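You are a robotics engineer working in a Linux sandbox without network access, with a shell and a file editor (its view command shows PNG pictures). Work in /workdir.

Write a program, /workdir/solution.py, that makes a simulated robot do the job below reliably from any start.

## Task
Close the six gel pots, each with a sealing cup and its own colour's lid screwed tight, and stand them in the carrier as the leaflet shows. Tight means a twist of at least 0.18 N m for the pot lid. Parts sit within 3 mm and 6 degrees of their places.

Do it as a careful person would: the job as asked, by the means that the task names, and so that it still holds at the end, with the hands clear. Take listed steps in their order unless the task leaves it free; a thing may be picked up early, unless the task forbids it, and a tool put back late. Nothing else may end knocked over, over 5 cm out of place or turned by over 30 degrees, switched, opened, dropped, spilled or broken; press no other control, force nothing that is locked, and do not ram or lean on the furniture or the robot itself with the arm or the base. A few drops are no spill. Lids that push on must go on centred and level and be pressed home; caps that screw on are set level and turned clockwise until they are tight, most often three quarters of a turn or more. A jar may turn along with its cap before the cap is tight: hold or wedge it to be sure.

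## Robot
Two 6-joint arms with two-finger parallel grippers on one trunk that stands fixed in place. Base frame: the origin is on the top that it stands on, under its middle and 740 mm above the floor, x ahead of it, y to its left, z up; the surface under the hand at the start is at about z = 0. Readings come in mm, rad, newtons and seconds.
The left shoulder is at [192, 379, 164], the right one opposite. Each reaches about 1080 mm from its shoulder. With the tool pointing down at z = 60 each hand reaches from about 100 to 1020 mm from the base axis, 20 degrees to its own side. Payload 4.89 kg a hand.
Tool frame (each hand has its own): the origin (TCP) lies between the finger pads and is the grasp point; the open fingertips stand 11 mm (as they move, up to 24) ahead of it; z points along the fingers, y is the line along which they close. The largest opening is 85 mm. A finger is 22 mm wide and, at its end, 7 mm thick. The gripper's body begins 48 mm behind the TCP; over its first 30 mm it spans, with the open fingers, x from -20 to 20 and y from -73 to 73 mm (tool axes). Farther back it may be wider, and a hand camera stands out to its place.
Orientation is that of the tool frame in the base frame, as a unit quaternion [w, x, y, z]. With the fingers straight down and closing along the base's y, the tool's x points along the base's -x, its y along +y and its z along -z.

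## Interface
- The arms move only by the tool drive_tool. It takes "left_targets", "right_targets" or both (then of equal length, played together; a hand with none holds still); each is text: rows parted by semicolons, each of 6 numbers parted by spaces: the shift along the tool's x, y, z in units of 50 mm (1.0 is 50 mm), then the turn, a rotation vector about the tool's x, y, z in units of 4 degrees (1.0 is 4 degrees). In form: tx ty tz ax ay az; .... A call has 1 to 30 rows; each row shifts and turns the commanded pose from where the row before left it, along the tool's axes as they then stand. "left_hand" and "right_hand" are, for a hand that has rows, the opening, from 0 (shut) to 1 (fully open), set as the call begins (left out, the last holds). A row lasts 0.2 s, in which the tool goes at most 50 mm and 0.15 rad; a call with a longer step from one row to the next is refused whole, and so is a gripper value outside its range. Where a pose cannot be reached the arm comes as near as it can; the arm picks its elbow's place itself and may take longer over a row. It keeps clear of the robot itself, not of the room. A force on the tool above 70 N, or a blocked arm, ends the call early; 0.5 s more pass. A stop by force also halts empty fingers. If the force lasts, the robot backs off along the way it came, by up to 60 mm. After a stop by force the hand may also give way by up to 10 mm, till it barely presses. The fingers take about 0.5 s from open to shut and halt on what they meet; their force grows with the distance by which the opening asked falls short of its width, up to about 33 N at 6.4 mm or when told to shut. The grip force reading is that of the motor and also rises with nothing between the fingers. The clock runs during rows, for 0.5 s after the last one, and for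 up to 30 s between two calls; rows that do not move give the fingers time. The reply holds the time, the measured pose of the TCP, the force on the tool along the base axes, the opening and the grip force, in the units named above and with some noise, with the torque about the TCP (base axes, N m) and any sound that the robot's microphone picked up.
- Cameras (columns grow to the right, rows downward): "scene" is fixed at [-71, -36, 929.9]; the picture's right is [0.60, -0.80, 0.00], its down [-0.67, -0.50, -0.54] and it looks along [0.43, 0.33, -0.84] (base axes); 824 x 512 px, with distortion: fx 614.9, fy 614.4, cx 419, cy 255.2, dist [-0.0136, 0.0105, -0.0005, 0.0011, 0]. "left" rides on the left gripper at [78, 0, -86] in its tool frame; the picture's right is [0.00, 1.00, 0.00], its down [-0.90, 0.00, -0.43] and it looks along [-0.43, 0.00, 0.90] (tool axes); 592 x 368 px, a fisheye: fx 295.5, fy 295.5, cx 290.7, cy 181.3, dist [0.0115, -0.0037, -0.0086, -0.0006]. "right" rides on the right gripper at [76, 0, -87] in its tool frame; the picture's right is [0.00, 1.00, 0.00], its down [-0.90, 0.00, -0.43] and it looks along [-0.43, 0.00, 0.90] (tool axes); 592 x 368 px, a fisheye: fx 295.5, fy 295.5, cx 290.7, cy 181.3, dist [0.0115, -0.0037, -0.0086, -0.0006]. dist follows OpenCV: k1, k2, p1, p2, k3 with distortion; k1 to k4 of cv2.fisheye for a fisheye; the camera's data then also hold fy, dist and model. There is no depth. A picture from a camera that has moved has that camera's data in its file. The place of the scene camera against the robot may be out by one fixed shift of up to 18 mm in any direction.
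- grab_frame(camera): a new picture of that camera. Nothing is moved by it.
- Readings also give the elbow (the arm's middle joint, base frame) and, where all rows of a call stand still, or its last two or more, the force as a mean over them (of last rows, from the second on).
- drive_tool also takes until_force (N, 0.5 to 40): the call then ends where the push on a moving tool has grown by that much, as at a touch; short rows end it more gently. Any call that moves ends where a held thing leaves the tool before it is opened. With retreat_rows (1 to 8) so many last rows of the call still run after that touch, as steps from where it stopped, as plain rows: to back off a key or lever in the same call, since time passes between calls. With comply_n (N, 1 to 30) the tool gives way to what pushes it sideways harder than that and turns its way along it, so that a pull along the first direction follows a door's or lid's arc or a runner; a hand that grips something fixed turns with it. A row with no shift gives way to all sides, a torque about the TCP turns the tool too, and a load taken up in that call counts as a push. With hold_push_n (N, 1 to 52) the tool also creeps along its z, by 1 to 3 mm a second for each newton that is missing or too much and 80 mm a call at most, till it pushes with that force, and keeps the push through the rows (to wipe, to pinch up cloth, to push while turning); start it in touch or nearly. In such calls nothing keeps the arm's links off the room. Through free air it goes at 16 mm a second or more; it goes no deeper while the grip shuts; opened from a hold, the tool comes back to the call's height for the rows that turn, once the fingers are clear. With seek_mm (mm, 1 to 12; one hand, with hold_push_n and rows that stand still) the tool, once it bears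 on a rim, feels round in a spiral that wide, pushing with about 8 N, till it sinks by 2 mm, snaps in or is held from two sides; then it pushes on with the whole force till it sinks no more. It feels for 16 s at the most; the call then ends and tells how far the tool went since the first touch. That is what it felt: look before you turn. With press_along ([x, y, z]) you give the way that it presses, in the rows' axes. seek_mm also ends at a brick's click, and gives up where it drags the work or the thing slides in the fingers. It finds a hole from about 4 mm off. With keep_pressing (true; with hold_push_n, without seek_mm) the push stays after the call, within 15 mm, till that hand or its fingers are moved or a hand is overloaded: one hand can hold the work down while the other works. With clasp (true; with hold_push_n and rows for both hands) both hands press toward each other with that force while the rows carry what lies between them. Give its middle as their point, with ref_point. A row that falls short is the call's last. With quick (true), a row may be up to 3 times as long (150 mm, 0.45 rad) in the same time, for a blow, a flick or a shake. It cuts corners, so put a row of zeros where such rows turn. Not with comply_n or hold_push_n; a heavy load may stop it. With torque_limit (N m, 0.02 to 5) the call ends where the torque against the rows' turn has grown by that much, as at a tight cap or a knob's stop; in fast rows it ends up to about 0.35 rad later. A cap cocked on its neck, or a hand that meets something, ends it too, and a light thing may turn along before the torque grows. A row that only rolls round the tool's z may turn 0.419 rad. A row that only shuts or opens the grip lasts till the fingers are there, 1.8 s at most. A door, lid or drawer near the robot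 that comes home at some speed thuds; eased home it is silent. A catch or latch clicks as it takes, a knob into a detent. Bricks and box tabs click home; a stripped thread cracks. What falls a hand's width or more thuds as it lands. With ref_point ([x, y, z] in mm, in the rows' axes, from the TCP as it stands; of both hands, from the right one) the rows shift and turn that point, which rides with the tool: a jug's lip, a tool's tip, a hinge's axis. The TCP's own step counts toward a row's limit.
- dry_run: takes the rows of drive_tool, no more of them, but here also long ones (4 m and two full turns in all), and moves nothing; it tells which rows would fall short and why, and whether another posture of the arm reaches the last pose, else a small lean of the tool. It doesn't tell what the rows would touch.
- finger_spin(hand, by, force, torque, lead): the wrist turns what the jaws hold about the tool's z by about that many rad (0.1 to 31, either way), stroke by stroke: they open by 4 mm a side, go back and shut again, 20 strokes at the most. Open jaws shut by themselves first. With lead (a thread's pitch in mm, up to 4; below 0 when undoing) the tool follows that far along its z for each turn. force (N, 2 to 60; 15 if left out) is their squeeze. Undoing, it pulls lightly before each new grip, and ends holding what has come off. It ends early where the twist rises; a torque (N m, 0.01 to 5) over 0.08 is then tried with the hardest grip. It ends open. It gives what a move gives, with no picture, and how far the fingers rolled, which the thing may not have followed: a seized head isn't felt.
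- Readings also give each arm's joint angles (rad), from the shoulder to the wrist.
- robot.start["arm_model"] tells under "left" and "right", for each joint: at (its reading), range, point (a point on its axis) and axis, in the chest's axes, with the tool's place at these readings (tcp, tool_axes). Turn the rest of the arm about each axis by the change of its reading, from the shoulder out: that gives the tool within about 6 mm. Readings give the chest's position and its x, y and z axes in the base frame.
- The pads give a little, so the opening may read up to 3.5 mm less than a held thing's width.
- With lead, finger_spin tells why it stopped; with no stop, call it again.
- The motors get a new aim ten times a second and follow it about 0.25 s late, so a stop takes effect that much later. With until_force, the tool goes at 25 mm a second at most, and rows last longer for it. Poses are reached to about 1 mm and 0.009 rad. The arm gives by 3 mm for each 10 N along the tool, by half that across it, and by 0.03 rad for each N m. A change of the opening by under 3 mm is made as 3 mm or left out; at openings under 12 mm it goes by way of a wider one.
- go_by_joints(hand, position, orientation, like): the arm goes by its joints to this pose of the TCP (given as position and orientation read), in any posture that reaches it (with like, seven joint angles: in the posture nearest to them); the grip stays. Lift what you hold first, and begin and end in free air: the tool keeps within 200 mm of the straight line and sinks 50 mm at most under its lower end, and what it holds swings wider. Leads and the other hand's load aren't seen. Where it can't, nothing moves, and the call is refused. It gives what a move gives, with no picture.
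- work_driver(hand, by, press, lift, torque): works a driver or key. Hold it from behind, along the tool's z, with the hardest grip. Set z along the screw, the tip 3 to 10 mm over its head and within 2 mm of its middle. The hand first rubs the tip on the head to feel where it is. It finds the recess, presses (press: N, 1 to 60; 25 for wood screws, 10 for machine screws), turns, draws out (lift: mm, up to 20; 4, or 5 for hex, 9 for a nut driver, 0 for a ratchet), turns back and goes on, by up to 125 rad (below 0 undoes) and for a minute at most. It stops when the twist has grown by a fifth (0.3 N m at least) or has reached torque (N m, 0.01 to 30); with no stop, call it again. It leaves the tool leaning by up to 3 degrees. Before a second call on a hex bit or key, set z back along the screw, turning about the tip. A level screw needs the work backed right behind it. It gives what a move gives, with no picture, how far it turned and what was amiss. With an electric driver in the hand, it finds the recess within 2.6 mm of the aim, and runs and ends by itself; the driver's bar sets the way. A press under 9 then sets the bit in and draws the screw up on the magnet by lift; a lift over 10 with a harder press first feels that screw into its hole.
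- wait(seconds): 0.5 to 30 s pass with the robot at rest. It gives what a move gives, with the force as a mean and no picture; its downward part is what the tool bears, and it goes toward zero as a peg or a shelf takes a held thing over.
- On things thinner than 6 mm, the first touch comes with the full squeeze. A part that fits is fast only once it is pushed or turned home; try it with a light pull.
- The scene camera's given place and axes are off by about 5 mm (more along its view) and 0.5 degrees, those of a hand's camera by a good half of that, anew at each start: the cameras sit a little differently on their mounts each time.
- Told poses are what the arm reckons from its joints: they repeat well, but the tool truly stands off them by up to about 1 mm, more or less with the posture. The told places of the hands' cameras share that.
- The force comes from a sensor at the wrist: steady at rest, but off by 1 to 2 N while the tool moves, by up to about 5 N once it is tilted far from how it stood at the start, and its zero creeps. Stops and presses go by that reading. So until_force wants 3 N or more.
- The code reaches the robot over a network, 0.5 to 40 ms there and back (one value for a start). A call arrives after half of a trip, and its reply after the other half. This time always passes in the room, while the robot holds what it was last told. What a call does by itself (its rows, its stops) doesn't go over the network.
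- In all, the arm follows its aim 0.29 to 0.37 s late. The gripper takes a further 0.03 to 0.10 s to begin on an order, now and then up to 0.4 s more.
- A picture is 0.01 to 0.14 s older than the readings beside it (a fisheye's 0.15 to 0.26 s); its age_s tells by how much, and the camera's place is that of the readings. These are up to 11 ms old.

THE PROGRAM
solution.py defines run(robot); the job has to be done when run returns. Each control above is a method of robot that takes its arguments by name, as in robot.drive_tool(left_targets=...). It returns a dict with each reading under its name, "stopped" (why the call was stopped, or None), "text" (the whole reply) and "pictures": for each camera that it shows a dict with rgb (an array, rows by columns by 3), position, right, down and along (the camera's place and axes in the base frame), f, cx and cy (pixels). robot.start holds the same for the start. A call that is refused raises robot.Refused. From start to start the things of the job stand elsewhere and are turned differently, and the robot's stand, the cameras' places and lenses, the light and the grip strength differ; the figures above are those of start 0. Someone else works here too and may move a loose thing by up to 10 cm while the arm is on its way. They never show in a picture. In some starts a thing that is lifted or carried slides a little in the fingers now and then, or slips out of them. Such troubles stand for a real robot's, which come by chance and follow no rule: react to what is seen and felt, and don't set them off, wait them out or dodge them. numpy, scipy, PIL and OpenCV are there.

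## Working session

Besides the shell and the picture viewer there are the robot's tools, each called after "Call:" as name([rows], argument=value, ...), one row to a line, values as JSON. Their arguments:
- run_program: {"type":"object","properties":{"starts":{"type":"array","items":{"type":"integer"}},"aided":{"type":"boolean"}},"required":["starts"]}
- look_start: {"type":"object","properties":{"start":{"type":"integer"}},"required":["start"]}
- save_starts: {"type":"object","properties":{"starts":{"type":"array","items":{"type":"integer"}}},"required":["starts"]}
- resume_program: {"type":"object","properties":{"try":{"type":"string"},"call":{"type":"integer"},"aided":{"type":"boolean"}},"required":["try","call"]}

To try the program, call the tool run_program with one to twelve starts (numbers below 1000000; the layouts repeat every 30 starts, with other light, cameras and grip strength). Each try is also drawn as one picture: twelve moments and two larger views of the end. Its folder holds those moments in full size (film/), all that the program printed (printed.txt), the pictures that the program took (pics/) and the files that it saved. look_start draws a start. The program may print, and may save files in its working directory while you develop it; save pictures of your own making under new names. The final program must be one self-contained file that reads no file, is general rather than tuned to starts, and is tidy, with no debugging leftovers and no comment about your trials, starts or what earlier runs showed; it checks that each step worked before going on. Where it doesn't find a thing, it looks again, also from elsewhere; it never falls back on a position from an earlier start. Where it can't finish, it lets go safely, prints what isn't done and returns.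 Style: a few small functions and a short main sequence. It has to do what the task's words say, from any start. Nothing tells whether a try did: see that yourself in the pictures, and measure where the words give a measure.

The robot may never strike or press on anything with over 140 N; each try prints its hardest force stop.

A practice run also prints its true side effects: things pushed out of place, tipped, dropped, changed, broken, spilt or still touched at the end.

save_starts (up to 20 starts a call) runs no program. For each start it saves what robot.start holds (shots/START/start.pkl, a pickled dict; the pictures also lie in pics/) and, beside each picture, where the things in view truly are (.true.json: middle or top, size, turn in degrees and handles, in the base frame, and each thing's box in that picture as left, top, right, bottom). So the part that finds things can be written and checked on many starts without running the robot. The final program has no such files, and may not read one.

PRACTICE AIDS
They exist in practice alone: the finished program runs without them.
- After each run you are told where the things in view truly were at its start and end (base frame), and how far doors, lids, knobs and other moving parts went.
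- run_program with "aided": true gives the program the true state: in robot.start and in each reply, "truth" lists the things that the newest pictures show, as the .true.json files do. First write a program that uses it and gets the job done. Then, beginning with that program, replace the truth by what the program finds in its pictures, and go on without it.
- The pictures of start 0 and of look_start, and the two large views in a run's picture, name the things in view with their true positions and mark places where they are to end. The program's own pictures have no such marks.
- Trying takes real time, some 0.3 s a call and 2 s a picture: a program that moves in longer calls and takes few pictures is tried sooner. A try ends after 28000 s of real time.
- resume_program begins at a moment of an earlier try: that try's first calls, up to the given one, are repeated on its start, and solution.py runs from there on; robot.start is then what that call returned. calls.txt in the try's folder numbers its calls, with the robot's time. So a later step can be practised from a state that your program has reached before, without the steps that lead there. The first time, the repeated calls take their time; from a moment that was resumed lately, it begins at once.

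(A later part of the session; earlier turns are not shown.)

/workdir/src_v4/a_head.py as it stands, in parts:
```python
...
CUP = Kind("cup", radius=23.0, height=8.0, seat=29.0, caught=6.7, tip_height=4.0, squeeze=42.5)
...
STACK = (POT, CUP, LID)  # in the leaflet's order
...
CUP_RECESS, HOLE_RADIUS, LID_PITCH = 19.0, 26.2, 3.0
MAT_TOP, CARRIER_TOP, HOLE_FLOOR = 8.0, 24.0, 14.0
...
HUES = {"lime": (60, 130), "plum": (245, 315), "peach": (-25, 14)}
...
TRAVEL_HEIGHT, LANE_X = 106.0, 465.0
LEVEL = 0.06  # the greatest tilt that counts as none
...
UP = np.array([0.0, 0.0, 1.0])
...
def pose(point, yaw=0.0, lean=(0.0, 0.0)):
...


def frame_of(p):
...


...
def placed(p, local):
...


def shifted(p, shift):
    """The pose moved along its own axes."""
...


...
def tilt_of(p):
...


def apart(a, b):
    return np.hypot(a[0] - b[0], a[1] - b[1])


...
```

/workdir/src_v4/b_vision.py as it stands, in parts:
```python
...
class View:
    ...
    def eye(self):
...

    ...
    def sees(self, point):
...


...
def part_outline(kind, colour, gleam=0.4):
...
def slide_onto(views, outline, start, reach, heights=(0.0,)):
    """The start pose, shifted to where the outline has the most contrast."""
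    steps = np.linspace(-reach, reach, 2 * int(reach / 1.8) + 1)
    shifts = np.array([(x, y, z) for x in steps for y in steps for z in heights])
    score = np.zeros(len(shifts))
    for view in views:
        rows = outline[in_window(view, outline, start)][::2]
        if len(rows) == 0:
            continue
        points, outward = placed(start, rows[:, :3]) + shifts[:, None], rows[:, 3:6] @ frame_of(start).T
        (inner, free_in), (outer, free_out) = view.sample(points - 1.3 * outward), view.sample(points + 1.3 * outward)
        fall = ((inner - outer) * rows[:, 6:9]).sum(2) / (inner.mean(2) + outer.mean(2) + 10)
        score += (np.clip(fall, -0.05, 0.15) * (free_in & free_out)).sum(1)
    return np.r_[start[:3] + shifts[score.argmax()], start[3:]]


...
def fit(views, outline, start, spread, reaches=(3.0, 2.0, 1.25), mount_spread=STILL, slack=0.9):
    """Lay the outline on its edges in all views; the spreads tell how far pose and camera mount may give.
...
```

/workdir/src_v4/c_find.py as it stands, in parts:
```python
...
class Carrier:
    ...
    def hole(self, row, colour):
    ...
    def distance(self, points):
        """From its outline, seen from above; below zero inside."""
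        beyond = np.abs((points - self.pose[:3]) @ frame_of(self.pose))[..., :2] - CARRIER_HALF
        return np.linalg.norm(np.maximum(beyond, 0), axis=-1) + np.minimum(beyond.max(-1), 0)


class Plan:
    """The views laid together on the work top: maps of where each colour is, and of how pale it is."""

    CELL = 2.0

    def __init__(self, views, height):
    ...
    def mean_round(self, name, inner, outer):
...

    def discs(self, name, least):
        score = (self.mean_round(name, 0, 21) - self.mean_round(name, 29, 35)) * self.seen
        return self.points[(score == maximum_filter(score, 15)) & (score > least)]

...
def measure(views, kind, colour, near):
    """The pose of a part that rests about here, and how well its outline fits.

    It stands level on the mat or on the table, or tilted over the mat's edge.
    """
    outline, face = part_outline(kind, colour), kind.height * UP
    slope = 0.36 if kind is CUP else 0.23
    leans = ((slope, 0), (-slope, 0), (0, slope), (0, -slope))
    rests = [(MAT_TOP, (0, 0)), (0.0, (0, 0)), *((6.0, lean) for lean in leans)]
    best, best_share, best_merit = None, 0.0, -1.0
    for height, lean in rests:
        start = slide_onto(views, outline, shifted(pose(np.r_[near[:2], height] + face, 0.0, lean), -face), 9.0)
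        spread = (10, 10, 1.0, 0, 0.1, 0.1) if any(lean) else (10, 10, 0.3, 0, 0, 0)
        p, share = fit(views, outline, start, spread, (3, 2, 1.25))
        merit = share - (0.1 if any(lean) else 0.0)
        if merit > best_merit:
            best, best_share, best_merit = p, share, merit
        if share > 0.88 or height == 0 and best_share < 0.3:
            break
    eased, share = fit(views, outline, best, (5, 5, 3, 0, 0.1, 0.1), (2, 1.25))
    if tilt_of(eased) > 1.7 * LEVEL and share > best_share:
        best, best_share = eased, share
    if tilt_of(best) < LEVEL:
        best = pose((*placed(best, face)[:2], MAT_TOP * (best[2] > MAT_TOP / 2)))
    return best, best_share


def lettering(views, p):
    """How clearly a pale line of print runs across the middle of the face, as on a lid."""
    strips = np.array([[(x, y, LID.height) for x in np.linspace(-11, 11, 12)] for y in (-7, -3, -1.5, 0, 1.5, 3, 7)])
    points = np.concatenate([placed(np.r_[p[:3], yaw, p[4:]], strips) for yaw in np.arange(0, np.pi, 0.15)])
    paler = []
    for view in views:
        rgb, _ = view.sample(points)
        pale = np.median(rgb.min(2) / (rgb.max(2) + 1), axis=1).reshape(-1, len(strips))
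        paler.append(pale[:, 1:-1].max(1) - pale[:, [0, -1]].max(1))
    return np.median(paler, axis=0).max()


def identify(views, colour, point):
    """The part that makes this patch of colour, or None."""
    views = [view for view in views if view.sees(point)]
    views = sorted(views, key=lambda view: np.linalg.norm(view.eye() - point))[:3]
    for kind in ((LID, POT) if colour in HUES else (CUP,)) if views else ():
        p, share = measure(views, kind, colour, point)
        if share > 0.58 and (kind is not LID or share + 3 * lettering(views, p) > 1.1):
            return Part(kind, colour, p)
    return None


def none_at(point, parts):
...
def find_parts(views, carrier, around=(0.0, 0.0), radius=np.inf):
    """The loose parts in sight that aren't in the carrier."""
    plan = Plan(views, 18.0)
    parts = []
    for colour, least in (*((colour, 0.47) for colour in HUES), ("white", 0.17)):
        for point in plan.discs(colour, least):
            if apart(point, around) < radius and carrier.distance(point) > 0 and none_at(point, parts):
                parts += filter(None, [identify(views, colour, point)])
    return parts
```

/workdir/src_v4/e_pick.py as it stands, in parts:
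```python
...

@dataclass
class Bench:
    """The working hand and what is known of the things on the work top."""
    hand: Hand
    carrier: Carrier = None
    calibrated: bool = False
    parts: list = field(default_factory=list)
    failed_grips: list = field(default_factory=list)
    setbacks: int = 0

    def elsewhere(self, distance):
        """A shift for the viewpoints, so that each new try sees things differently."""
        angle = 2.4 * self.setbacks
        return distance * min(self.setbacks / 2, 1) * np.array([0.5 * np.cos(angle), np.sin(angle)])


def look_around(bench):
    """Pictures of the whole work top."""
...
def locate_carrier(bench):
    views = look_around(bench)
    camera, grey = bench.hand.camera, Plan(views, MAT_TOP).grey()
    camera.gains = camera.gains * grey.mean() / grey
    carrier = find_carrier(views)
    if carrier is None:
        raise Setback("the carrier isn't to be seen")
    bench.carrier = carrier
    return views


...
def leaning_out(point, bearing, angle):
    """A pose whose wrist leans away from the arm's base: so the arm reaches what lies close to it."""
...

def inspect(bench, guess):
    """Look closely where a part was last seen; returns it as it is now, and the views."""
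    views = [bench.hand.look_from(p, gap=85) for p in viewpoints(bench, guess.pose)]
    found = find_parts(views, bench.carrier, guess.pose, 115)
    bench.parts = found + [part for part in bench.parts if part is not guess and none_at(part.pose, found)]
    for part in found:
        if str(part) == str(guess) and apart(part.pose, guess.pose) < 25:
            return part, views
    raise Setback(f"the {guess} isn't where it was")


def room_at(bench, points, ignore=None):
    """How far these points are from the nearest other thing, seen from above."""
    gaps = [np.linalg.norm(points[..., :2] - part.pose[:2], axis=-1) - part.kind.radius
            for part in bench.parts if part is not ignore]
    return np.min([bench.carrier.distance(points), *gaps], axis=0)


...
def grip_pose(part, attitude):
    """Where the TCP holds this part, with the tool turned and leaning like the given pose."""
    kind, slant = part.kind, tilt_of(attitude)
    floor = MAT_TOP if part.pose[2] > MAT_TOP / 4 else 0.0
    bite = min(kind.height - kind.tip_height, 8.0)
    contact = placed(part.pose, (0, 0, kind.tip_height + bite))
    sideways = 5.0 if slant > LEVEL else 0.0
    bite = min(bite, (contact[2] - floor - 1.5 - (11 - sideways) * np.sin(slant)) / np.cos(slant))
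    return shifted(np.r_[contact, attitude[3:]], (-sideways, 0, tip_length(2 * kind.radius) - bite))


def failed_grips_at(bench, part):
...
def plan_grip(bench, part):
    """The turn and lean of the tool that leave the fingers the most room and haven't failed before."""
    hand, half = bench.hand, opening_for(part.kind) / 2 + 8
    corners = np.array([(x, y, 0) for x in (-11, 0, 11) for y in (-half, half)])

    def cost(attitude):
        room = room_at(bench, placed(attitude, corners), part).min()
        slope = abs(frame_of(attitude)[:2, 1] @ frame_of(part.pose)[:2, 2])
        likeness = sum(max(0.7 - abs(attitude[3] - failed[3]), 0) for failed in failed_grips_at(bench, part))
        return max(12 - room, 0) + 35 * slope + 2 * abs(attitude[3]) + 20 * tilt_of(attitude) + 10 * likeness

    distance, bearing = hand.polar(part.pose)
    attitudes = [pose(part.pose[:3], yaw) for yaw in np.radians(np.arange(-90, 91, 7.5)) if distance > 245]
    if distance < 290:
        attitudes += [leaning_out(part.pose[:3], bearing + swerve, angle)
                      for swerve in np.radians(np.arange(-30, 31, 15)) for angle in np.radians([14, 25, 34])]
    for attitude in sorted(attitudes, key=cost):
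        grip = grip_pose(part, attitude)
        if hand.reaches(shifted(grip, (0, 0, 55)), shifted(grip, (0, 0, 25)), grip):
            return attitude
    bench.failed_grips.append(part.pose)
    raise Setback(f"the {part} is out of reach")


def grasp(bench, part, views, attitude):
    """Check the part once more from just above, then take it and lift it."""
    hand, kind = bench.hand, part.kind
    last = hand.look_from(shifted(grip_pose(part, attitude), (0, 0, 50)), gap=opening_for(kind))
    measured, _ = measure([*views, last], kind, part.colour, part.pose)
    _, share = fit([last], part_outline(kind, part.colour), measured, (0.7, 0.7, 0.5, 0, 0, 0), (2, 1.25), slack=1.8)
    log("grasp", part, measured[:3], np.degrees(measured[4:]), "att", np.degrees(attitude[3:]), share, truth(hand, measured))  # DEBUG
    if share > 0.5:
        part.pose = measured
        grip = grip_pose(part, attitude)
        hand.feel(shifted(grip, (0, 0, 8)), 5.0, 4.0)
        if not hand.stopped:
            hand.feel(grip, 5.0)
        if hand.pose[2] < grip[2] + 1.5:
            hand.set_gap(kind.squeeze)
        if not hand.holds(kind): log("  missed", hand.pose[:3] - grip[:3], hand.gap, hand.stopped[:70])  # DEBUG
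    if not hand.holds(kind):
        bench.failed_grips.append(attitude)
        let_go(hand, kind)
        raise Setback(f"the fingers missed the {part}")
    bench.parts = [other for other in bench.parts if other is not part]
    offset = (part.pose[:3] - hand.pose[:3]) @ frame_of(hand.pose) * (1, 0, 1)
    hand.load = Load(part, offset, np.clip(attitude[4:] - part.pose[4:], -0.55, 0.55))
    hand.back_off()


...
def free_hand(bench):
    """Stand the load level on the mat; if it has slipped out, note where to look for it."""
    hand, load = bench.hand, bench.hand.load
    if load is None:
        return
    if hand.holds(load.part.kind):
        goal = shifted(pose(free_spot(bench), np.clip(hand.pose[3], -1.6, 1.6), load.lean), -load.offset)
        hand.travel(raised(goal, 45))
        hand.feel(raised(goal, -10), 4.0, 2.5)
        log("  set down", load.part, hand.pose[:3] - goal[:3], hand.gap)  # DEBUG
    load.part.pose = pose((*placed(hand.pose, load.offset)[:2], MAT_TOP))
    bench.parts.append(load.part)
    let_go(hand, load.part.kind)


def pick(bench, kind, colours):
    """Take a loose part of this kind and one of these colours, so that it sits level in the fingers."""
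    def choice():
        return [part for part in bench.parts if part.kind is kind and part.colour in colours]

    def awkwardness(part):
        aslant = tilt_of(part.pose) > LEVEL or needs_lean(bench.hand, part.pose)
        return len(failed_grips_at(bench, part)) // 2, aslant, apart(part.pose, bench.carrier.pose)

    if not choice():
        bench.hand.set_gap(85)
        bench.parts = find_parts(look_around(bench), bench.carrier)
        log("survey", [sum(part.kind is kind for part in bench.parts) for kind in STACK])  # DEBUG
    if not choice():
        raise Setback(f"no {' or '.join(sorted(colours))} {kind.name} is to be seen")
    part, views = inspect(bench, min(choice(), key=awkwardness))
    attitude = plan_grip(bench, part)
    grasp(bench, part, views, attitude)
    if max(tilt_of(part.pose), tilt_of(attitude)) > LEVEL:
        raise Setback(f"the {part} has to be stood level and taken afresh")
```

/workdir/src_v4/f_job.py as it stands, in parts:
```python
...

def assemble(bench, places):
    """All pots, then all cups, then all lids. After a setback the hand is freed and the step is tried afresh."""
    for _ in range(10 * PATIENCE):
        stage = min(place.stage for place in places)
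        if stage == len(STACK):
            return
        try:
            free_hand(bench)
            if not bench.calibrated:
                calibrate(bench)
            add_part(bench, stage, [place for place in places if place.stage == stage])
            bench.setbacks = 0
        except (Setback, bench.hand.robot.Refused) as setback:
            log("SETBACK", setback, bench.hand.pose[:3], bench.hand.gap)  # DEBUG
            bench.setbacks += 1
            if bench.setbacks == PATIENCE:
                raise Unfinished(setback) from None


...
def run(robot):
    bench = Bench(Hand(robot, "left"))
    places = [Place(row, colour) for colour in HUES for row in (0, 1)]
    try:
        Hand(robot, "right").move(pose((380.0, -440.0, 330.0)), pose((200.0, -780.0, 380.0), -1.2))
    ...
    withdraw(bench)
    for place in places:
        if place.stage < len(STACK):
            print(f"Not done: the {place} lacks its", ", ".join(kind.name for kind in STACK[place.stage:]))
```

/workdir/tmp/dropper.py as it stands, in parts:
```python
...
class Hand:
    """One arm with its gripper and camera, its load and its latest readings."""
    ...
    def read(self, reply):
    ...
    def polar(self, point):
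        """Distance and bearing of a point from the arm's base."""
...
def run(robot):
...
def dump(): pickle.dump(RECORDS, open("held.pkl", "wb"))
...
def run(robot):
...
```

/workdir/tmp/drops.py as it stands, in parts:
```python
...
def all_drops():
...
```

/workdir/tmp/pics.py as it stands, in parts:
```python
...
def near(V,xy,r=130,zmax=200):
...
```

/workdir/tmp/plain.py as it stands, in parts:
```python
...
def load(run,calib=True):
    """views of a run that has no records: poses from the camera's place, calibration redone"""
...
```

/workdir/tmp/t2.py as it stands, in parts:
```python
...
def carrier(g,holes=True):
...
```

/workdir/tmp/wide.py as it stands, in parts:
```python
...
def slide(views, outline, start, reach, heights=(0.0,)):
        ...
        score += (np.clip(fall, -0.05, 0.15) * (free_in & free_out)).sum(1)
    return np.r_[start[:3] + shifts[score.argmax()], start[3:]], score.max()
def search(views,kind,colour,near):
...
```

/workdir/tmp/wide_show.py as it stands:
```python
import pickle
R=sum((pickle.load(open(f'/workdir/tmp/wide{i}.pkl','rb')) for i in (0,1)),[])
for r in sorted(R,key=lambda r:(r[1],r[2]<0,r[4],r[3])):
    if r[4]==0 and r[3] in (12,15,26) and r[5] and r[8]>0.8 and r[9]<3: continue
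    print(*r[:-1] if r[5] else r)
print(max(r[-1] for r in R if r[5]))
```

```bash
cd /workdir && python tmp/drops.py; python tmp/wide_show.py 2>/dev/null | head -150; ls runs | tail -5; nproc
```

```text
135 1
pot 20 (dist to carrier, z, tilt) [(25, 26, 0), (148, 26, 0), (83, 26, 0), (26, 26, 0), (109, 26, 0), (28, 26, 0), (61, 26, 0), (200, 26, 0), (199, 26, 0), (57, 26, 0), (82, 26, 0), (-32, 68, 0), (99, 24, 18), (24, 34, 23), (16, 36, 32), (80, 30, 56), (179, 30, 60), (-63, 42, 112), (60, 26, 180), (48, 26, 180)]
cup 69 (dist to carrier, z, tilt) [(125, 12, 0), (50, 12, 0), (139, 12, 0), (129, 12, 0), (46, 12, 0), (73, 12, 0), (31, 12, 0), (174, 12, 0), (96, 12, 0), (26, 12, 0), (47, 12, 0), (104, 12, 0), (82, 12, 0), (23, 12, 0), (75, 12, 0), (102, 12, 0), (155, 12, 0), (81, 12, 0), (39, 12, 0), (84, 12, 0), (93, 12, 0), (136, 12, 0), (-43, 18, 0), (129, 25, 0), (91, 25, 0), (43, 25, 0), (-10, 28, 0), (-40, 28, 0), (-73, 28, 0), (-80, 28, 0), (-55, 28, 0), (-3, 28, 0), (-84, 28, 0), (-72, 28, 0), (-9, 28, 0), (-81, 54, 0), (-11, 28, 2), (103, 20, 6), (28, 21, 10), (-34, 24, 17), (97, 18, 20), (148, 19, 21), (21, 19, 21), (25, 20, 26), (17, 20, 26), (85, 21, 29), (29, 21, 31), (11, 22, 33), (24, 22, 33), (11, 22, 33), (3, 38, 33), (-78, 38, 33), (36, 22, 34), (12, 22, 34), (7, 23, 38), (8, 23, 39), (6, 23, 40), (7, 23, 40), (19, 24, 42), (7, 24, 42), (6, 24, 43), (5, 24, 43), (15, 38, 45), (-11, 41, 47), (-51, 41, 51), (-41, 41, 51), (4, 26, 140), (8, 24, 146), (-70, 28, 180)]
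lid 45 (dist to carrier, z, tilt) [(31, 15, 0), (34, 15, 0), (47, 15, 0), (28, 15, 0), (113, 15, 0), (125, 15, 0), (83, 15, 0), (132, 15, 0), (64, 15, 0), (189, 15, 0), (-47, 31, 0), (-49, 57, 0), (6, 31, 2), (-47, 58, 4), (8, 30, 5), (144, 22, 19), (98, 23, 21), (19, 24, 21), (46, 37, 22), (45, 24, 23), (-41, 36, 24), (14, 25, 26), (34, 25, 26), (-18, 46, 27), (11, 26, 28), (33, 26, 29), (9, 26, 29), (27, 27, 30), (9, 27, 31), (6, 27, 32), (-30, 47, 45), (2, 33, 54), (53, 34, 119), (-67, 45, 142), (39, 28, 145), (38, 25, 155), (40, 24, 159), (3, 31, 178), (47, 15, 180), (58, 15, 180), (55, 15, 180), (29, 15, 180), (55, 15, 180), (46, 28, 180), (-34, 31, 180)]
305.0 cup 129 25.0 0 0.49 5 m 0.99 13.2 0 w 1.0 2.6 0 
313.5 cup 91 25.0 0 0.54 2 m 0.99 13.0 0 w 0.99 1.3 0 
316.2 cup 43 25.0 0 0.53 4 m 0.98 13.0 0 w 0.98 1.5 1 
325.5 cup 103 20.0 6 0.51 1 m 0.99 2.2 6 w 0.99 2.2 6 
328.7 cup 28 21.0 10 0.54 3 m 0.98 0.9 10 w 0.98 0.9 10 
301.5 cup 97 18.0 20 0.22 5 m 0.98 0.7 20 w 0.98 0.7 20 
309.3 cup 148 19.0 21 0.21 5 m 0.98 1.7 21 w 0.98 1.7 21 
328.4 cup 21 19.0 21 0.52 2 m 1.0 1.3 21 w 1.0 1.3 21 
316.7 cup 17 20.0 26 0.38 5 m 0.98 0.6 26 w 0.99 0.6 26 
307.4 cup 25 20.0 26 0.54 3 m 0.95 0.4 25 w 0.95 0.4 25 
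316.5 cup 85 21.0 29 0.34 2 m 0.97 0.8 28 w 0.97 0.8 28 
319.5 cup 29 21.0 31 0.36 7 m 0.91 1.3 31 w 0.92 1.3 31 
305.2 cup 11 22.0 33 0.31 4 m 0.95 2.0 33 w 0.94 2.1 33 
309.7 cup 24 22.0 33 0.36 8 m 0.38 11.4 8 w 0.96 0.7 33 
313.3 cup 11 22.0 33 0.56 7 m 0.88 1.4 32 w 0.92 1.3 32 
303.7 cup 3 38.0 33 0.44 5 m 0.4 22.2 28 w 0.98 1.7 32 
307.9 cup 36 22.0 34 0.36 6 m 0.34 17.6 13 w 0.98 2.0 33 
322.2 cup 12 22.0 34 0.33 11 m 0.28 3.4 12 w 0.95 1.8 33 
309.6 cup 7 23.0 38 0.28 7 m 0.29 23.6 0 w 0.97 1.5 38 
305.4 cup 8 23.0 39 0.33 2 m 0.68 5.3 36 w 0.85 1.4 38 
309.5 cup 6 23.0 40 0.39 7 m 0.31 18.6 7 w 0.92 1.7 39 
313.0 cup 7 23.0 40 0.34 7 m 0.91 0.8 40 w 0.91 1.0 40 
319.1 cup 7 24.0 42 0.35 4 m 0.32 24.4 0 w 0.95 1.7 41 
307.8 cup 19 24.0 42 0.56 9 m 0.98 1.2 42 w 0.98 1.2 42 
322.6 cup 6 24.0 43 0.32 6 m 0.38 25.3 12 w 0.93 1.6 43 
328.3 cup 5 24.0 43 0.29 6 m 0.98 1.2 42 w 0.98 1.1 42 
309.4 cup 15 38.0 45 0.35 4 m 0.36 37.2 7 w 0.94 1.7 44 
307.7 cup 4 26.0 140 0.56 5 m 0.32 10.2 13 w 0.47 5.5 35 
301.0 cup 8 24.0 146 0.33 9 m 0.46 5.1 24 w 0.39 8.1 16 
316.6 cup -43 18.0 0 0.49 6 m 1.0 6.1 0 w 1.0 1.0 1 
316.3 cup -3 28.0 0 0.57 2 m 1.0 16.0 0 w 1.0 1.0 1 
301.3 cup -10 28.0 0 0.61 5 m 0.95 16.0 0 w 0.95 0.9 0 
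303.9 cup -40 28.0 0 0.62 2 m 1.0 16.1 0 w 1.0 2.3 1 
305.1 cup -73 28.0 0 0.73 1 m 0.89 16.0 0 w 0.99 1.7 0 
305.3 cup -80 28.0 0 0.65 3 m 0.85 16.1 0 w 0.92 1.1 1 
311.5 cup -55 28.0 0 0.75 3 m 1.0 16.0 0 w 1.0 1.5 1 
319.4 cup -84 28.0 0 0.71 3 m 0.85 16.1 0 w 0.9 1.1 0 
322.4 cup -72 28.0 0 0.68 2 m 0.76 3.5 5 w 0.91 1.2 0 
325.3 cup -9 28.0 0 0.45 3 m 0.97 16.2 0 w 0.97 2.4 0 
319.3 cup -81 54.0 0 0.56 1 m 0.33 59.7 11 w 0.96 1.6 1 
311.6 cup -11 28.0 2 0.61 3 m 0.95 16.1 0 w 0.94 1.7 1 
303.6 cup -34 24.0 17 0.63 1 m 1.0 1.4 17 w 1.0 1.3 17 
313.4 cup -78 38.0 33 0.5 4 m 0.45 24.6 21 w 0.85 1.6 34 
311.2 cup -11 41.0 47 None
313.1 cup -51 41.0 51 0.39 3 m 0.37 39.9 14 w 0.8 1.0 49 
328.5 cup -41 41.0 51 0.32 3 m 0.28 42.2 0 w 0.82 0.6 49 
303.5 cup -70 28.0 180 0.8 2 m 0.48 16.1 0 w 0.52 8.0 5 
303.10 lid 31 15.0 0 0.93 4 m 0.76 1.6 0 w 0.77 2.8 16 0.02
322.10 lid 6 31.0 2 0.56 3 m 0.98 16.5 0 w 0.95 1.8 2 0.23
309.10 lid 8 30.0 5 0.46 2 m 0.71 15.7 0 w 0.79 1.8 7 0.35
305.8 lid 144 22.0 19 0.94 4 m 0.86 2.0 20 w 0.86 2.0 20 0.2
313.7 lid 98 23.0 21 0.56 9 m 0.75 1.6 21 w 0.78 1.9 23 0.2
328.9 lid 19 24.0 21 0.85 4 m 0.93 1.3 21 w 0.95 1.2 22 0.24
311.9 lid 46 37.0 22 0.6 6 m 0.92 3.1 21 w 0.85 1.9 23 0.17
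322.9 lid 45 24.0 23 0.91 5 m 0.94 1.2 22 w 0.93 1.2 24 0.21
305.6 lid 14 25.0 26 0.83 2 m 0.88 2.1 25 w 0.89 2.4 28 0.26
319.6 lid 34 25.0 26 0.89 3 m 0.86 2.2 23 w 0.9 1.3 26 0.17
325.8 lid 11 26.0 28 0.92 5 m 0.79 2.2 27 w 0.84 2.0 28 0.24
316.9 lid 9 26.0 29 0.81 5 m 0.94 1.7 30 w 0.94 1.9 30 0.34
307.12 lid 33 26.0 29 0.88 3 m 0.65 6.6 17 w 0.91 0.5 29 0.28
309.11 lid 27 27.0 30 0.91 3 m 0.88 0.9 31 w 0.9 0.9 31 0.18
307.11 lid 9 27.0 31 0.91 5 m 0.6 3.2 26 w 0.89 1.5 32 0.2
309.9 lid 6 27.0 32 0.91 2 m 0.86 1.6 31 w 0.86 1.2 32 0.14
313.6 lid 2 33.0 54 0.43 9 m 0.26 16.2 15 w 0.36 1.3 48 0.01
303.12 lid 53 34.0 119 0.49 4 m 0.17 29.1 0 w 0.32 4.8 52 0.0
303.11 lid 39 28.0 145 0.64 6 m 0.95 4.0 20 w 1.0 3.4 45 0.0
311.7 lid 38 25.0 155 0.7 3 m 0.93 3.8 10 w 0.96 2.8 41 0.0
301.8 lid 40 24.0 159 0.95 1 m 0.91 2.1 21 w 0.91 1.5 21 0.01
328.8 lid 3 31.0 178 0.74 2 m 0.82 16.6 0 w 0.9 0.7 40 0.0
328.10 lid 55 15.0 180 0.85 0 m 0.94 0.8 0 w 0.95 1.6 1 0.0
309.8 lid 47 15.0 180 0.85 4 m 0.93 2.3 0 w 0.95 1.8 1 0.1
316.10 lid 58 15.0 180 0.83 1 m 0.96 1.2 0 w 0.96 2.0 2 0.01
319.8 lid 55 15.0 180 0.86 5 m 0.96 2.5 0 w 0.96 1.9 2 0.0
322.8 lid 29 15.0 180 0.92 3 m 0.78 3.1 16 w 0.79 5.1 17 0.07
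322.7 lid 46 28.0 180 0.6 11 m 0.78 13.7 0 w 0.8 2.7 3 0.0
307.10 lid -47 31.0 0 0.76 5 m 0.99 16.5 0 w 0.98 0.7 0 0.23
319.7 lid -49 57.0 0 0.52 16 m 0.26 48.8 14 w 0.95 0.9 1 0.34
313.8 lid -47 58.0 4 0.53 20 m 0.29 49.3 12 w 0.87 1.8 3 0.35
325.9 lid -41 36.0 24 0.57 11 m 0.95 21.6 0 w 0.98 3.2 27 0.31
301.9 lid -18 46.0 27 0.54 13 m 0.52 9.1 7 w 0.87 0.4 28 0.32
301.7 lid -30 47.0 45 0.59 9 m 0.4 33.0 26 w 0.79 1.0 44 0.13
301.6 lid -67 45.0 142 0.67 2 m 0.37 24.6 7 w 0.86 1.1 38 0.01
316.8 lid -34 31.0 180 0.62 5 m 0.82 4.5 19 w 0.71 1.9 5 0.0
316.0 pot 99 24.0 18 0.93 15 m 1.0 1.0 16 w 0.78 4.8 2 
309.0 pot 24 34.0 23 0.86 8 m 0.93 2.3 22 w 0.59 3.0 25 
316.1 pot 16 36.0 32 0.88 15 m 0.71 6.7 13 w 0.46 8.8 20 
303.1 pot 80 30.0 56 0.77 18 m 0.66 1.6 36 w 0.76 6.1 47 
325.1 pot 179 30.0 60 0.85 4 m 0.3 4.1 0 w 0.6 18.2 30 
307.3 pot 60 26.0 180 0.83 11 m 0.82 4.2 17 w 0.7 3.9 19 
309.1 pot 48 26.0 180 0.84 8 m 0.65 6.6 16 w 0.62 8.0 15 
309.2 pot -32 68.0 0 0.43 18 m 0.24 56.4 0 w 0.95 1.0 1 
303.0 pot -63 42.0 112 0.55 3 m 0.33 17.2 0 w 0.48 5.2 52 
4
026_start316
026_start319
026_start322
026_start325
026_start328
2
```

```bash
cd /workdir && diff -r src src_v4 && echo same_src; ls shots | head -40; python - <<'E'
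import json,glob
seen=set()
for f in sorted(glob.glob('/workdir/shots/*/pics/*scene.true.json'))[:30]:
    t=json.load(open(f))
    L=t if isinstance(t,list) else t.get('things',t)
    for x in L:
        if 'leaf' in x['name'] or 'stand' in x['name'] or 'easel' in x['name']:
            print(f.split('/')[3],{k:v for k,v in x.items() if k!='box'})
        seen.add(x['name'])
print(seen)
E
```

```text
same_src
0
1
10
11
12
13
14
15
16
17
18
19
2
20
21
22
23
24
25
26
27
28
29
3
30
31
32
33
34
35
36
37
38
39
4
5
6
7
8
9
{'lime gel pot', 'plum gel pot', 'sealing cup', 'pot lid', 'peach gel pot'}
```

View /workdir/start0/pics/000_scene.png

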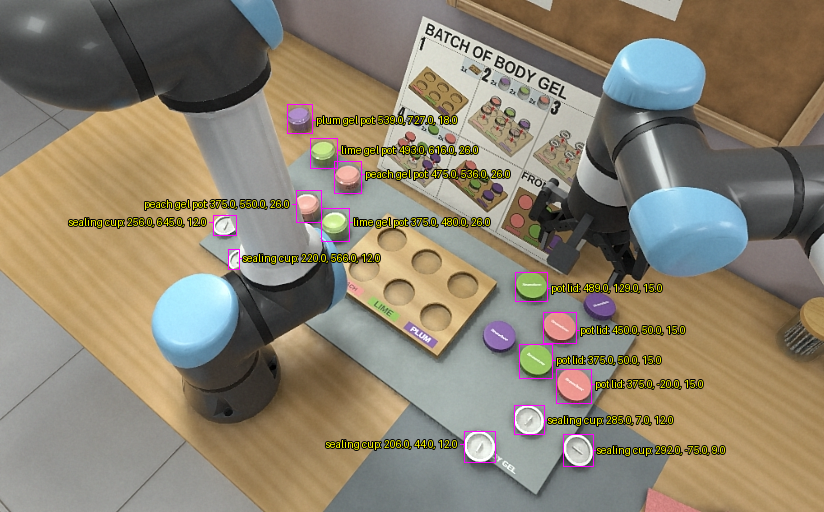

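```bash
cd /workdir && python - <<'E'
import json,numpy as np
c=json.load(open('start0/pics/000_scene.json')); print({k:c[k] for k in c if k in('position','f','cx','cy')})
P=np.array(c['position']);R=np.array([c['right'],c['down'],c['along']])
def ray(u,v): return np.array([(u-c['cx'])/c['f'],(v-c['cy'])/c['f'],1])@R
def at(u,v,z): r=ray(u,v); return P+r*(z-P[2])/r[2]
b=at(378,190,0); print('bottom left',b,'bottom right',at(568,272,0))
r=ray(421,17); print('top left',P+r*(b[1]-P[1])/r[1])
E
```

```text
{'position': [-71.0, -36.0, 929.9], 'f': 614.9, 'cx': 419.0, 'cy': 255.2}
bottom left [483.34501652 479.61311519   0.        ] bottom right [540.90942387  93.67471287   0.        ]
top left [620.8203318  479.61311519 305.74659273]
```

```bash
cd /workdir && python - <<'E'
import re
def sub(f,a,b,n=1):
    s=open(f).read(); assert s.count(a)==n,(f,a,s.count(a)); open(f,'w').write(s.replace(a,b))
A,B,C,E,F=['src/'+x for x in('a_head.py','b_vision.py','c_find.py','e_pick.py','f_job.py')]
sub(A,'''def apart(a, b):''','''def aloft(p):
    """Whether a part in this pose is off the work top, or propped up steeply."""
    return p[2] > MAT_TOP + 7 or tilt_of(p) > 0.42


def apart(a, b):''')
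sub(B,'''    """The start pose, shifted to where the outline has the most contrast."""''','''    """The start pose, shifted to where the outline has the most contrast, and that contrast."""''')
sub(B,'''    return np.r_[start[:3] + shifts[score.argmax()], start[3:]]''','''    return np.r_[start[:3] + shifts[score.argmax()], start[3:]], score.max()''')
sub(C,'''        start = slide_onto(views''','''        start, _ = slide_onto(views''')
sub(C,'''    if tilt_of(best) < LEVEL:
''','''    if tilt_of(best) < LEVEL and not aloft(best):
''')
sub(C,'''def lettering(views, p):''','''def measure_fallen(views, kind, colour, near):
    """The same for a part that may lie steeply or high up, somewhere along the line of sight to this point."""
    outline, face = part_outline(kind, colour), kind.height * UP
    ray = np.mean([view.eye() for view in views], axis=0) - near
    points = [near + ray * (kind.height + height - near[2]) / ray[2] for height in (14, 26, 38, 50)]
    leans = [(0, 0)] + [(tilt * np.cos(way), tilt * np.sin(way))
                        for tilt in (0.3, 0.6, 0.9) for way in np.arange(0, 6.2, 0.26 / tilt)]
    starts = [slide_onto(views, outline, shifted(pose(point, 0.0, lean), -face), 11.0, (-4, 0, 4))
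              for point in points for lean in leans]
    starts.sort(key=lambda start: -start[1])
    return max((fit(views, outline, p, (5, 5, 5, 0, 0.2, 0.2)) for p, _ in starts[:4]), key=lambda found: found[1])


def lettering(views, p):''')
sub(C,'''def identify(views, colour, point):
    """The part that makes this patch of colour, or None."""
    views = [view for view in views if view.sees(point)]
    views = sorted(views, key=lambda view: np.linalg.norm(view.eye() - point))[:3]
    for kind in ((LID, POT) if colour in HUES else (CUP,)) if views else ():
        p, share = measure(views, kind, colour, point)
        if share > 0.58 and''','''def identify(views, kinds, colour, point, method=measure, least=0.58):
    """The upright part that makes this patch of colour, or None."""
    views = [view for view in views if view.sees(point)]
    views = sorted(views, key=lambda view: np.linalg.norm(view.eye() - point))[:3]
    for kind in kinds if views else ():
        p, share = method(views, kind, colour, point)
        if share > least and''')
sub(C,'''    for colour, least in (*((colour, 0.47) for colour in HUES), ("white", 0.17)):
        for point in plan.discs(colour, least):
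            if apart(point, around) < radius and carrier.distance(point) > 0 and none_at(point, parts):
                parts += filter(None, [identify(views, colour, point)])
    return parts
''','''    for colour in (*HUES, "white"):
        for point in plan.discs(colour):
            if apart(point, around) < radius and carrier.distance(point) > 0 and none_at(point, parts):
                parts += filter(None, [identify(views, (LID, POT) if colour in HUES else (CUP,), colour, point)])
    return parts
''')
sub(C,'''    def discs(self, name, least):
        score = (self.mean_round(name, 0, 21) - self.mean_round(name, 29, 35)) * self.seen
''','''    def discs(self, name, strictness=1.0):
        score = (self.mean_round(name, 0, 21) - self.mean_round(name, 29, 35)) * self.seen
        least = strictness * (0.47 if name in HUES else 0.17)
''')
sub(C,'''        return np.linalg.norm(np.maximum(beyond, 0), axis=-1) + np.minimum(beyond.max(-1), 0)
''','''        return np.linalg.norm(np.maximum(beyond, 0), axis=-1) + np.minimum(beyond.max(-1), 0)

    def room(self, points):
        """How far these points are from it or, above its top, from what may stand in its holes."""
        holes = [self.hole(row, colour) for row in (0, 1) for colour in self.colours]
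        gaps = [np.linalg.norm((points - hole)[..., :2], axis=-1) - HOLE_RADIUS for hole in holes]
        return np.where(points[..., 2] > CARRIER_TOP - 3, np.min(gaps, axis=0), self.distance(points))
''')
place='''@dataclass
class Place:
    """A hole of the carrier and how many parts of the stack are home in it."""
    row: int
    colour: str
    stage: int = 0

    def __str__(self):
        return f"{self.colour} place of the {('far', 'near')[self.row]} row"


'''
sub(F,place,'')
sub(E,'''@dataclass
class Bench:''',place+'''@dataclass
class Bench:''')
sub(E,'''    hand: Hand
    carrier''','''    hand: Hand
    places: list
    carrier''')
sub(E,'''def inspect(bench, guess):''','''def is_home(bench, part):
    face, stage = placed(part.pose, part.kind.height * UP), STACK.index(part.kind)
    holes = [bench.carrier.hole(place.row, place.colour) for place in bench.places if place.stage > stage]
    return any(np.linalg.norm(hole + (part.kind.seat + part.kind.height) * UP - face) < 6.5 for hole in holes)


def find_fallen(bench, views, kind, colours):
    """Such parts as have come to lie on or against other things, the carrier included."""
    plan = Plan(views, 18.0)
    parts = [identify(views, [kind], colour, point, measure_fallen, 0.77)
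             for colour in colours for point in plan.discs(colour, 0.8)]
    return [part for part in parts if part and aloft(part.pose) and not is_home(bench, part)]


def inspect(bench, guess):''')
sub(E,'''    found = find_parts(views, bench.carrier, guess.pose, 115)
''','''    found = find_fallen(bench, views, guess.kind, [guess.colour]) if aloft(guess.pose) else []
    found += [part for part in find_parts(views, bench.carrier, guess.pose, 115) if none_at(part.pose, found)]
''')
sub(E,'''    return np.min([bench.carrier.distance(points), *gaps], axis=0)''','''    return np.min([bench.carrier.room(points), *gaps], axis=0)''')
sub(E,'''    sideways = 5.0 if slant > LEVEL else 0.0
''','''    sideways = np.clip(50 * (attitude - part.pose)[4:] @ frame_of(attitude)[:2, 1], -5, 5) if slant > LEVEL else 0.0
''')
sub(E,'''    corners = np.array([(x, y, 0) for x in (-11, 0, 11) for y in (-half, half)])
''','''    corners = np.array([(x, y, 0) for x in (-11, 0, 11) for y in (-half, half)])
    best_lean = part.pose[4:] * aloft(part.pose)
''')
sub(E,'''        slope = abs(frame_of(attitude)[:2, 1] @ frame_of(part.pose)[:2, 2])
        likeness = sum(max(0.7 - abs(attitude[3] - failed[3]), 0) for failed in failed_grips_at(bench, part))
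        return max(12 - room, 0) + 35 * slope + 2 * abs(attitude[3]) + 20 * tilt_of(attitude) + 10 * likeness

    distance, bearing = hand.polar(part.pose)
    attitudes = [pose(part.pose[:3], yaw) for yaw in np.radians(np.arange(-90, 91, 7.5)) if distance > 245]
''','''        slope = abs(frame_of(attitude)[:2, 1] @ frame_of(part.pose)[:2, 2])
        slant = np.linalg.norm(attitude[4:] - best_lean)
        likeness = sum(max(0.7 - abs(attitude[3] - failed[3]), 0) for failed in failed_grips_at(bench, part))
        return max(12 - room, 0) + 35 * slope + 2 * abs(attitude[3]) + 20 * slant + 10 * likeness

    distance, bearing = hand.polar(part.pose)
    angles = (0.0, 0.22, -0.22, 0.45, -0.45) if best_lean.any() else (0.0,)
    attitudes = [leaning_out(part.pose[:3], yaw, angle)
                 for yaw in np.radians(np.arange(-90, 91, 7.5)) for angle in angles if distance > 245]
    attitudes = [p for p in attitudes if placed(p, 200 * UP)[0] < max(LANE_X, p[0]) + 45]  # clear of the leaflet
''')
sub(E,'''    measured, _ = measure([*views, last], kind, part.colour, part.pose)
    _, share = fit([last], part_outline(kind, part.colour), measured, (0.7, 0.7, 0.5, 0, 0, 0), (2, 1.25), slack=1.8)
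''','''    if aloft(part.pose):
        measured, agreement = fit([*views, last], outline, part.pose, (3, 3, 3, 0, 0.1, 0.1))
    else:
        measured, agreement = measure([*views, last], kind, part.colour, part.pose)
    _, share = fit([last], outline, measured, (0.7, 0.7, 0.5, 0, 0, 0), (2, 1.25), slack=1.8)
''')
sub(E,'''    hand, kind = bench.hand, part.kind
    last =''','''    hand, kind, outline = bench.hand, part.kind, part_outline(part.kind, part.colour)
    last =''')
sub(E,'''np.degrees(attitude[3:]), share, truth''','''np.degrees(attitude[3:]), share, agreement, truth''')
sub(E,'''    if share > 0.5:
        part.pose''','''    if share > 0.5 and agreement > 0.45:
        part.pose''')
sub(E,'''    load.part.pose = pose((*placed(hand.pose, load.offset)[:2], MAT_TOP))
''','''    load.part.pose = pose(placed(hand.pose, load.offset))
''')
sub(E,'''        return len(failed_grips_at(bench, part)) // 2, aslant, apart''','''        return len(failed_grips_at(bench, part)) // 2, not aloft(part.pose), aslant, apart''')
sub(E,'''        bench.parts = find_parts(look_around(bench), bench.carrier)
''','''        views = look_around(bench)
        bench.parts = find_parts(views, bench.carrier)
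        bench.parts += [] if choice() else find_fallen(bench, views, kind, colours)
''')
sub(F,'def assemble(bench, places):','def assemble(bench):')
sub(F,'''        stage = min(place.stage for place in places)''','''        stage = min(place.stage for place in bench.places)''')
sub(F,'''[place for place in places if place.stage == stage])''','''[place for place in bench.places if place.stage == stage])''')
sub(F,'''    bench = Bench(Hand(robot, "left"))
    places = [Place(row, colour) for colour in HUES for row in (0, 1)]
''','''    bench = Bench(Hand(robot, "left"), [Place(row, colour) for colour in HUES for row in (0, 1)])
''')
sub(F,'assemble(bench, places)','assemble(bench)')
sub(F,'''    for place in places:
        if place.stage <''','''    for place in bench.places:
        if place.stage <''')
E
python build.py; grep -h "^grasp" runs/024_*/log.txt | head -5; cat src/z_debug.txt
```

```text
1076 lines
grasp lime pot [374.2 479. 8. ] [0. 0.] att [-45. 0. 0.] 0.96 pot[375. 480. 26.]
grasp peach pot [374.2 549.5 8. ] [0. 0.] att [-45. 0. 0.] 0.96 pot[375. 550. 26.]
grasp peach pot [473.8 535.8 8. ] [0. 0.] att [0. 0. 0.] 0.96 pot[475. 536. 26.]
grasp plum pot [374.6 619.7 8. ] [0. 0.] att [0. 0. 0.] 0.98 pot[375. 620. 26.]
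grasp lime pot [492. 615.8 8. ] [0. 0.] att [0. 0. 0.] 0.98 pot[493. 616. 26.]


import pickle, re
np.set_printoptions(precision=1, suppress=True, linewidth=200)
RECORDS = []
def log(*a):
    with open("log.txt", "a") as f: print(re.sub(r"(?<=\S) +", " ", " ".join(str(round(float(x), 2) if isinstance(x, (float, np.floating)) else x) for x in a)), file=f)
def sounds(reply):
    m = re.search(r"(?i)[^\n]*(sound|heard|microphone)[^\n]*", reply.get("text") or "")
    if m: log("  SOUND", m.group(0)[:150])
def truth(hand, p, yaw=False):
    return " ".join("%s%s%s" % (t["name"][-3:], np.array(t["centre"]), ("y%d" % t["yaw"] if yaw else "") + ("t%d" % t["tilt"] if t["tilt"] else "")) for t in hand.truth if "centre" in t and apart(t["centre"], p) < 25)
def record(tag, hand, view, place, seen):
    load = hand.load
    RECORDS.append(dict(tag=tag, pic=view.picture, pose=hand.pose.copy(), gap=hand.gap, mount=hand.camera.mount.copy(), gains=hand.camera.gains.copy(), kind=load and load.part.kind.name, colour=place and place.colour, row=place and place.row, seen=seen, offset=load and load.offset.copy(), truth=hand.truth))
def dump(): pickle.dump(RECORDS, open("held.pkl", "wb"))

def probe(hand):
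    view = hand.look(); load, kind = hand.load, hand.load.part.kind
    expected = shifted(hand.pose, load.offset)
    found, share = fit([view], part_outline(kind, load.part.colour, gleam=0.0), expected, (0.0 if kind is POT else 1.5, 1.5, 2.0, 0, 0, 0), (4, 3, 2, 1.25), slack=1.5)
    log("  probe", kind.name, (found - expected)[:3], share, truth(hand, expected), expected[:3] + kind.height / 2 * UP)
    record("probe", hand, view, None, None); RECORDS[-1]["colour"] = load.part.colour
```

```bash
cd /workdir && python - <<'E'
def sub(f,a,b,n=1):
    s=open(f).read(); assert s.count(a)==n,(f,a,s.count(a)); open(f,'w').write(s.replace(a,b))
E='src/e_pick.py'
sub(E,'''    best_lean = part.pose[4:] * aloft(part.pose)
''','''    best_lean, slope_weight = (part.pose[4:], 100) if aloft(part.pose) else (np.zeros(2), 35)
''')
sub(E,'35 * slope','slope_weight * slope')
E
python build.py; cat > tmp/fallen.py <<'E'
import sys,time
sys.path.insert(0,'/workdir/tmp')
from drops import *
D=[d for d in all_drops() if d['true']][int(sys.argv[1])::2]; R=[]
for d in D:
    t=d['true']; c=np.array(t['centre']); K=d['K']; views=d['V']
    b=Bench(None,[Place(*s) for s in d['stages']],d['car'])
    t0=time.process_time(); found=find_fallen(b,views,K,[d['colour']]); dt=time.process_time()-t0; nf=len(found)
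    found+=[p for p in find_parts(views,b.carrier,d['at'],115) if none_at(p.pose,found)]
    T=[x for v in d['views'] for x in v['truth'] if 'centre' in x]
    mid=lambda p:placed(p.pose,UP*p.kind.height/2)
    own=[(i<nf,p) for i,p in enumerate(found) if p.kind is K and apart(mid(p),c)<20]
    s='-' if not own else '%s err %.1f tilt %d aloft %d'%('F' if own[0][0] else 'm',np.linalg.norm(mid(own[0][1])-c),np.degrees(tilt_of(own[0][1].pose)),aloft(own[0][1].pose))
    false=[]
    for i,p in enumerate(found):
        m=[x for x in T if x['name'].endswith(p.kind.name) and np.linalg.norm(np.array(x['centre'])-mid(p))<6 and abs(x['tilt']-np.degrees(tilt_of(p.pose)))<12]
        if not m and aloft(p.pose) and apart(mid(p),c)>=20:
            n=min(T,key=lambda x:apart(x['centre'],mid(p)))
            false.append('%s %s %s t%d ~%s%s t%d'%('F' if i<nf else 'm',p,mid(p).round(),np.degrees(tilt_of(p.pose)),n['name'][-3:],n['centre'],n['tilt']))
    R.append((K.name,t['tilt'],d['id'],round(float(d['car'].distance(c))),c[2],s,round(dt),false))
pickle.dump(R,open(f'tmp/fallen{sys.argv[1]}.pkl','wb'))
E
(OMP_NUM_THREADS=1 python tmp/fallen.py 0 & OMP_NUM_THREADS=1 python tmp/fallen.py 1; wait); echo done
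```

```text
1076 lines
Still running in the background as job /tmp/bash_jobs.1000/35c097f4eb62 (pid 8875).
```

```bash
cd /workdir && ps aux | grep fallen | head; ls -la tmp/fallen*; uptime
```

```text
agent     9420  0.0  0.0   4320  2668 ?        S    02:38   0:00 grep fallen
-rw-r--r-- 1 agent agent 1494 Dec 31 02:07 tmp/fallen.py
 02:38:57 up 17:03,  0 users,  load average: 2.00, 2.02, 1.94
```

```bash
cd /workdir && for i in $(seq 55); do [ -f tmp/fallen0.pkl -a -f tmp/fallen1.pkl ] && break; sleep 10; done; cat > tmp/fallen_show.py <<'E'
import pickle
R=sorted(sum((pickle.load(open(f'/workdir/tmp/fallen{i}.pkl','rb')) for i in (0,1)),[]))
for r in R:
    if r[1]==0 and r[3]>0 and r[4] in (12,15,26) and r[5].startswith('m') and r[5].endswith('aloft 0') and not r[7]: continue
    print(*r[:7],*r[7],sep=' ')
import numpy as np; print(np.percentile([r[6] for r in R],[10,50,90,100]))
E
python tmp/fallen_show.py
```

```text
Traceback (most recent call last):
  File "/workdir/tmp/fallen_show.py", line 2, in <module>
    R=sorted(sum((pickle.load(open(f'/workdir/tmp/fallen{i}.pkl','rb')) for i in (0,1)),[]))
             ~~~^^^^^^^^^^^^^^^^^^^^^^^^^^^^^^^^^^^^^^^^^^^^^^^^^^^^^^^^^^^^^^^^^^^^^^^^^^^
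  File "/workdir/tmp/fallen_show.py", line 2, in <genexpr>
    R=sorted(sum((pickle.load(open(f'/workdir/tmp/fallen{i}.pkl','rb')) for i in (0,1)),[]))
                              ~~~~^^^^^^^^^^^^^^^^^^^^^^^^^^^^^^^^^^^^
FileNotFoundError: [Errno 2] No such file or directory: '/workdir/tmp/fallen0.pkl'
```

```bash
cd /workdir && kill -- -$(cat /tmp/bash_jobs.1000/35c097f4eb62/pid); cat > tmp/prof.py <<'E'
import sys,time,cProfile,pstats
sys.path.insert(0,'/workdir/tmp')
from drops import *
D=[d for d in all_drops() if d['true']]
N=[]
for d in D[::5]:
    pts=Plan(d['V'],18.).discs(d['colour'],0.8)
    N.append((d['kind'],len(pts),sum(apart(p,d['at'])<115 for p in pts)))
print(N)
d=D[20]; b=Bench(None,[Place(*s) for s in d['stages']],d['car'])
cProfile.run("find_fallen(b,d['V'],d['K'],[d['colour']])",'/tmp/p')
pstats.Stats('/tmp/p').sort_stats('cumtime').print_stats(14)
E
OMP_NUM_THREADS=1 python tmp/prof.py 2>&1 | cut -c1-900
```

```text
[('cup', 65, np.int64(9)), ('cup', 47, np.int64(3)), ('pot', 8, np.int64(4)), ('cup', 68, np.int64(8)), ('lid', 10, np.int64(1)), ('cup', 61, np.int64(5)), ('lid', 8, np.int64(2)), ('pot', 9, np.int64(2)), ('cup', 66, np.int64(7)), ('lid', 14, np.int64(1)), ('cup', 57, np.int64(5)), ('lid', 10, np.int64(2)), ('cup', 62, np.int64(10)), ('lid', 8, np.int64(1)), ('cup', 59, np.int64(6)), ('lid', 10, np.int64(2)), ('cup', 65, np.int64(6)), ('lid', 4, np.int64(2)), ('cup', 60, np.int64(8)), ('lid', 7, np.int64(1)), ('pot', 3, np.int64(1)), ('cup', 70, np.int64(4)), ('pot', 4, np.int64(1)), ('cup', 65, np.int64(7)), ('lid', 7, np.int64(1)), ('cup', 56, np.int64(8)), ('lid', 4, np.int64(2))]
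Thu Dec 31 02:59:21 2026    /tmp/p

         713069 function calls (711917 primitive calls) in 17.396 seconds

   Ordered by: cumulative time
   List reduced from 313 to 14 due to restriction <14>

   ncalls  tottime  percall  cumtime  percall filename:lineno(function)
        1    0.000    0.000   17.396   17.396 {built-in method builtins.exec}
        1    0.000    0.000   17.396   17.396 <string>:1(<module>)
        1    0.000    0.000   17.396   17.396 /workdir/solution.py:683(find_fallen)
       10    0.001    0.000   17.237    1.724 /workdir/solution.py:433(identify)
        8    0.022    0.003   17.231    2.154 /workdir/solution.py:408(measure_fallen)
     1472    1.768    0.001   16.370    0.011 /workdir/solution.py:230(slide_onto)
     4964    0.721    0.000   11.389    0.002 /workdir/solution.py:164(sample)
    24522    6.645    0.000    6.645    0.000 {method 'reduce' of 'numpy.ufunc' objects}
     9019    4.539    0.001    5.301    0.001 /workdir/solution.py:156(pixels)
     6825    0.013    0.000    4.210    0.001 {method 'max' of 'numpy.ndarray' objects}
     4940    0.012    0.000    1.772    0.000 {method 'mean' of 'numpy.ndarray' objects}
     9928    1.258    0.000    1.258    0.000 {remap}
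```

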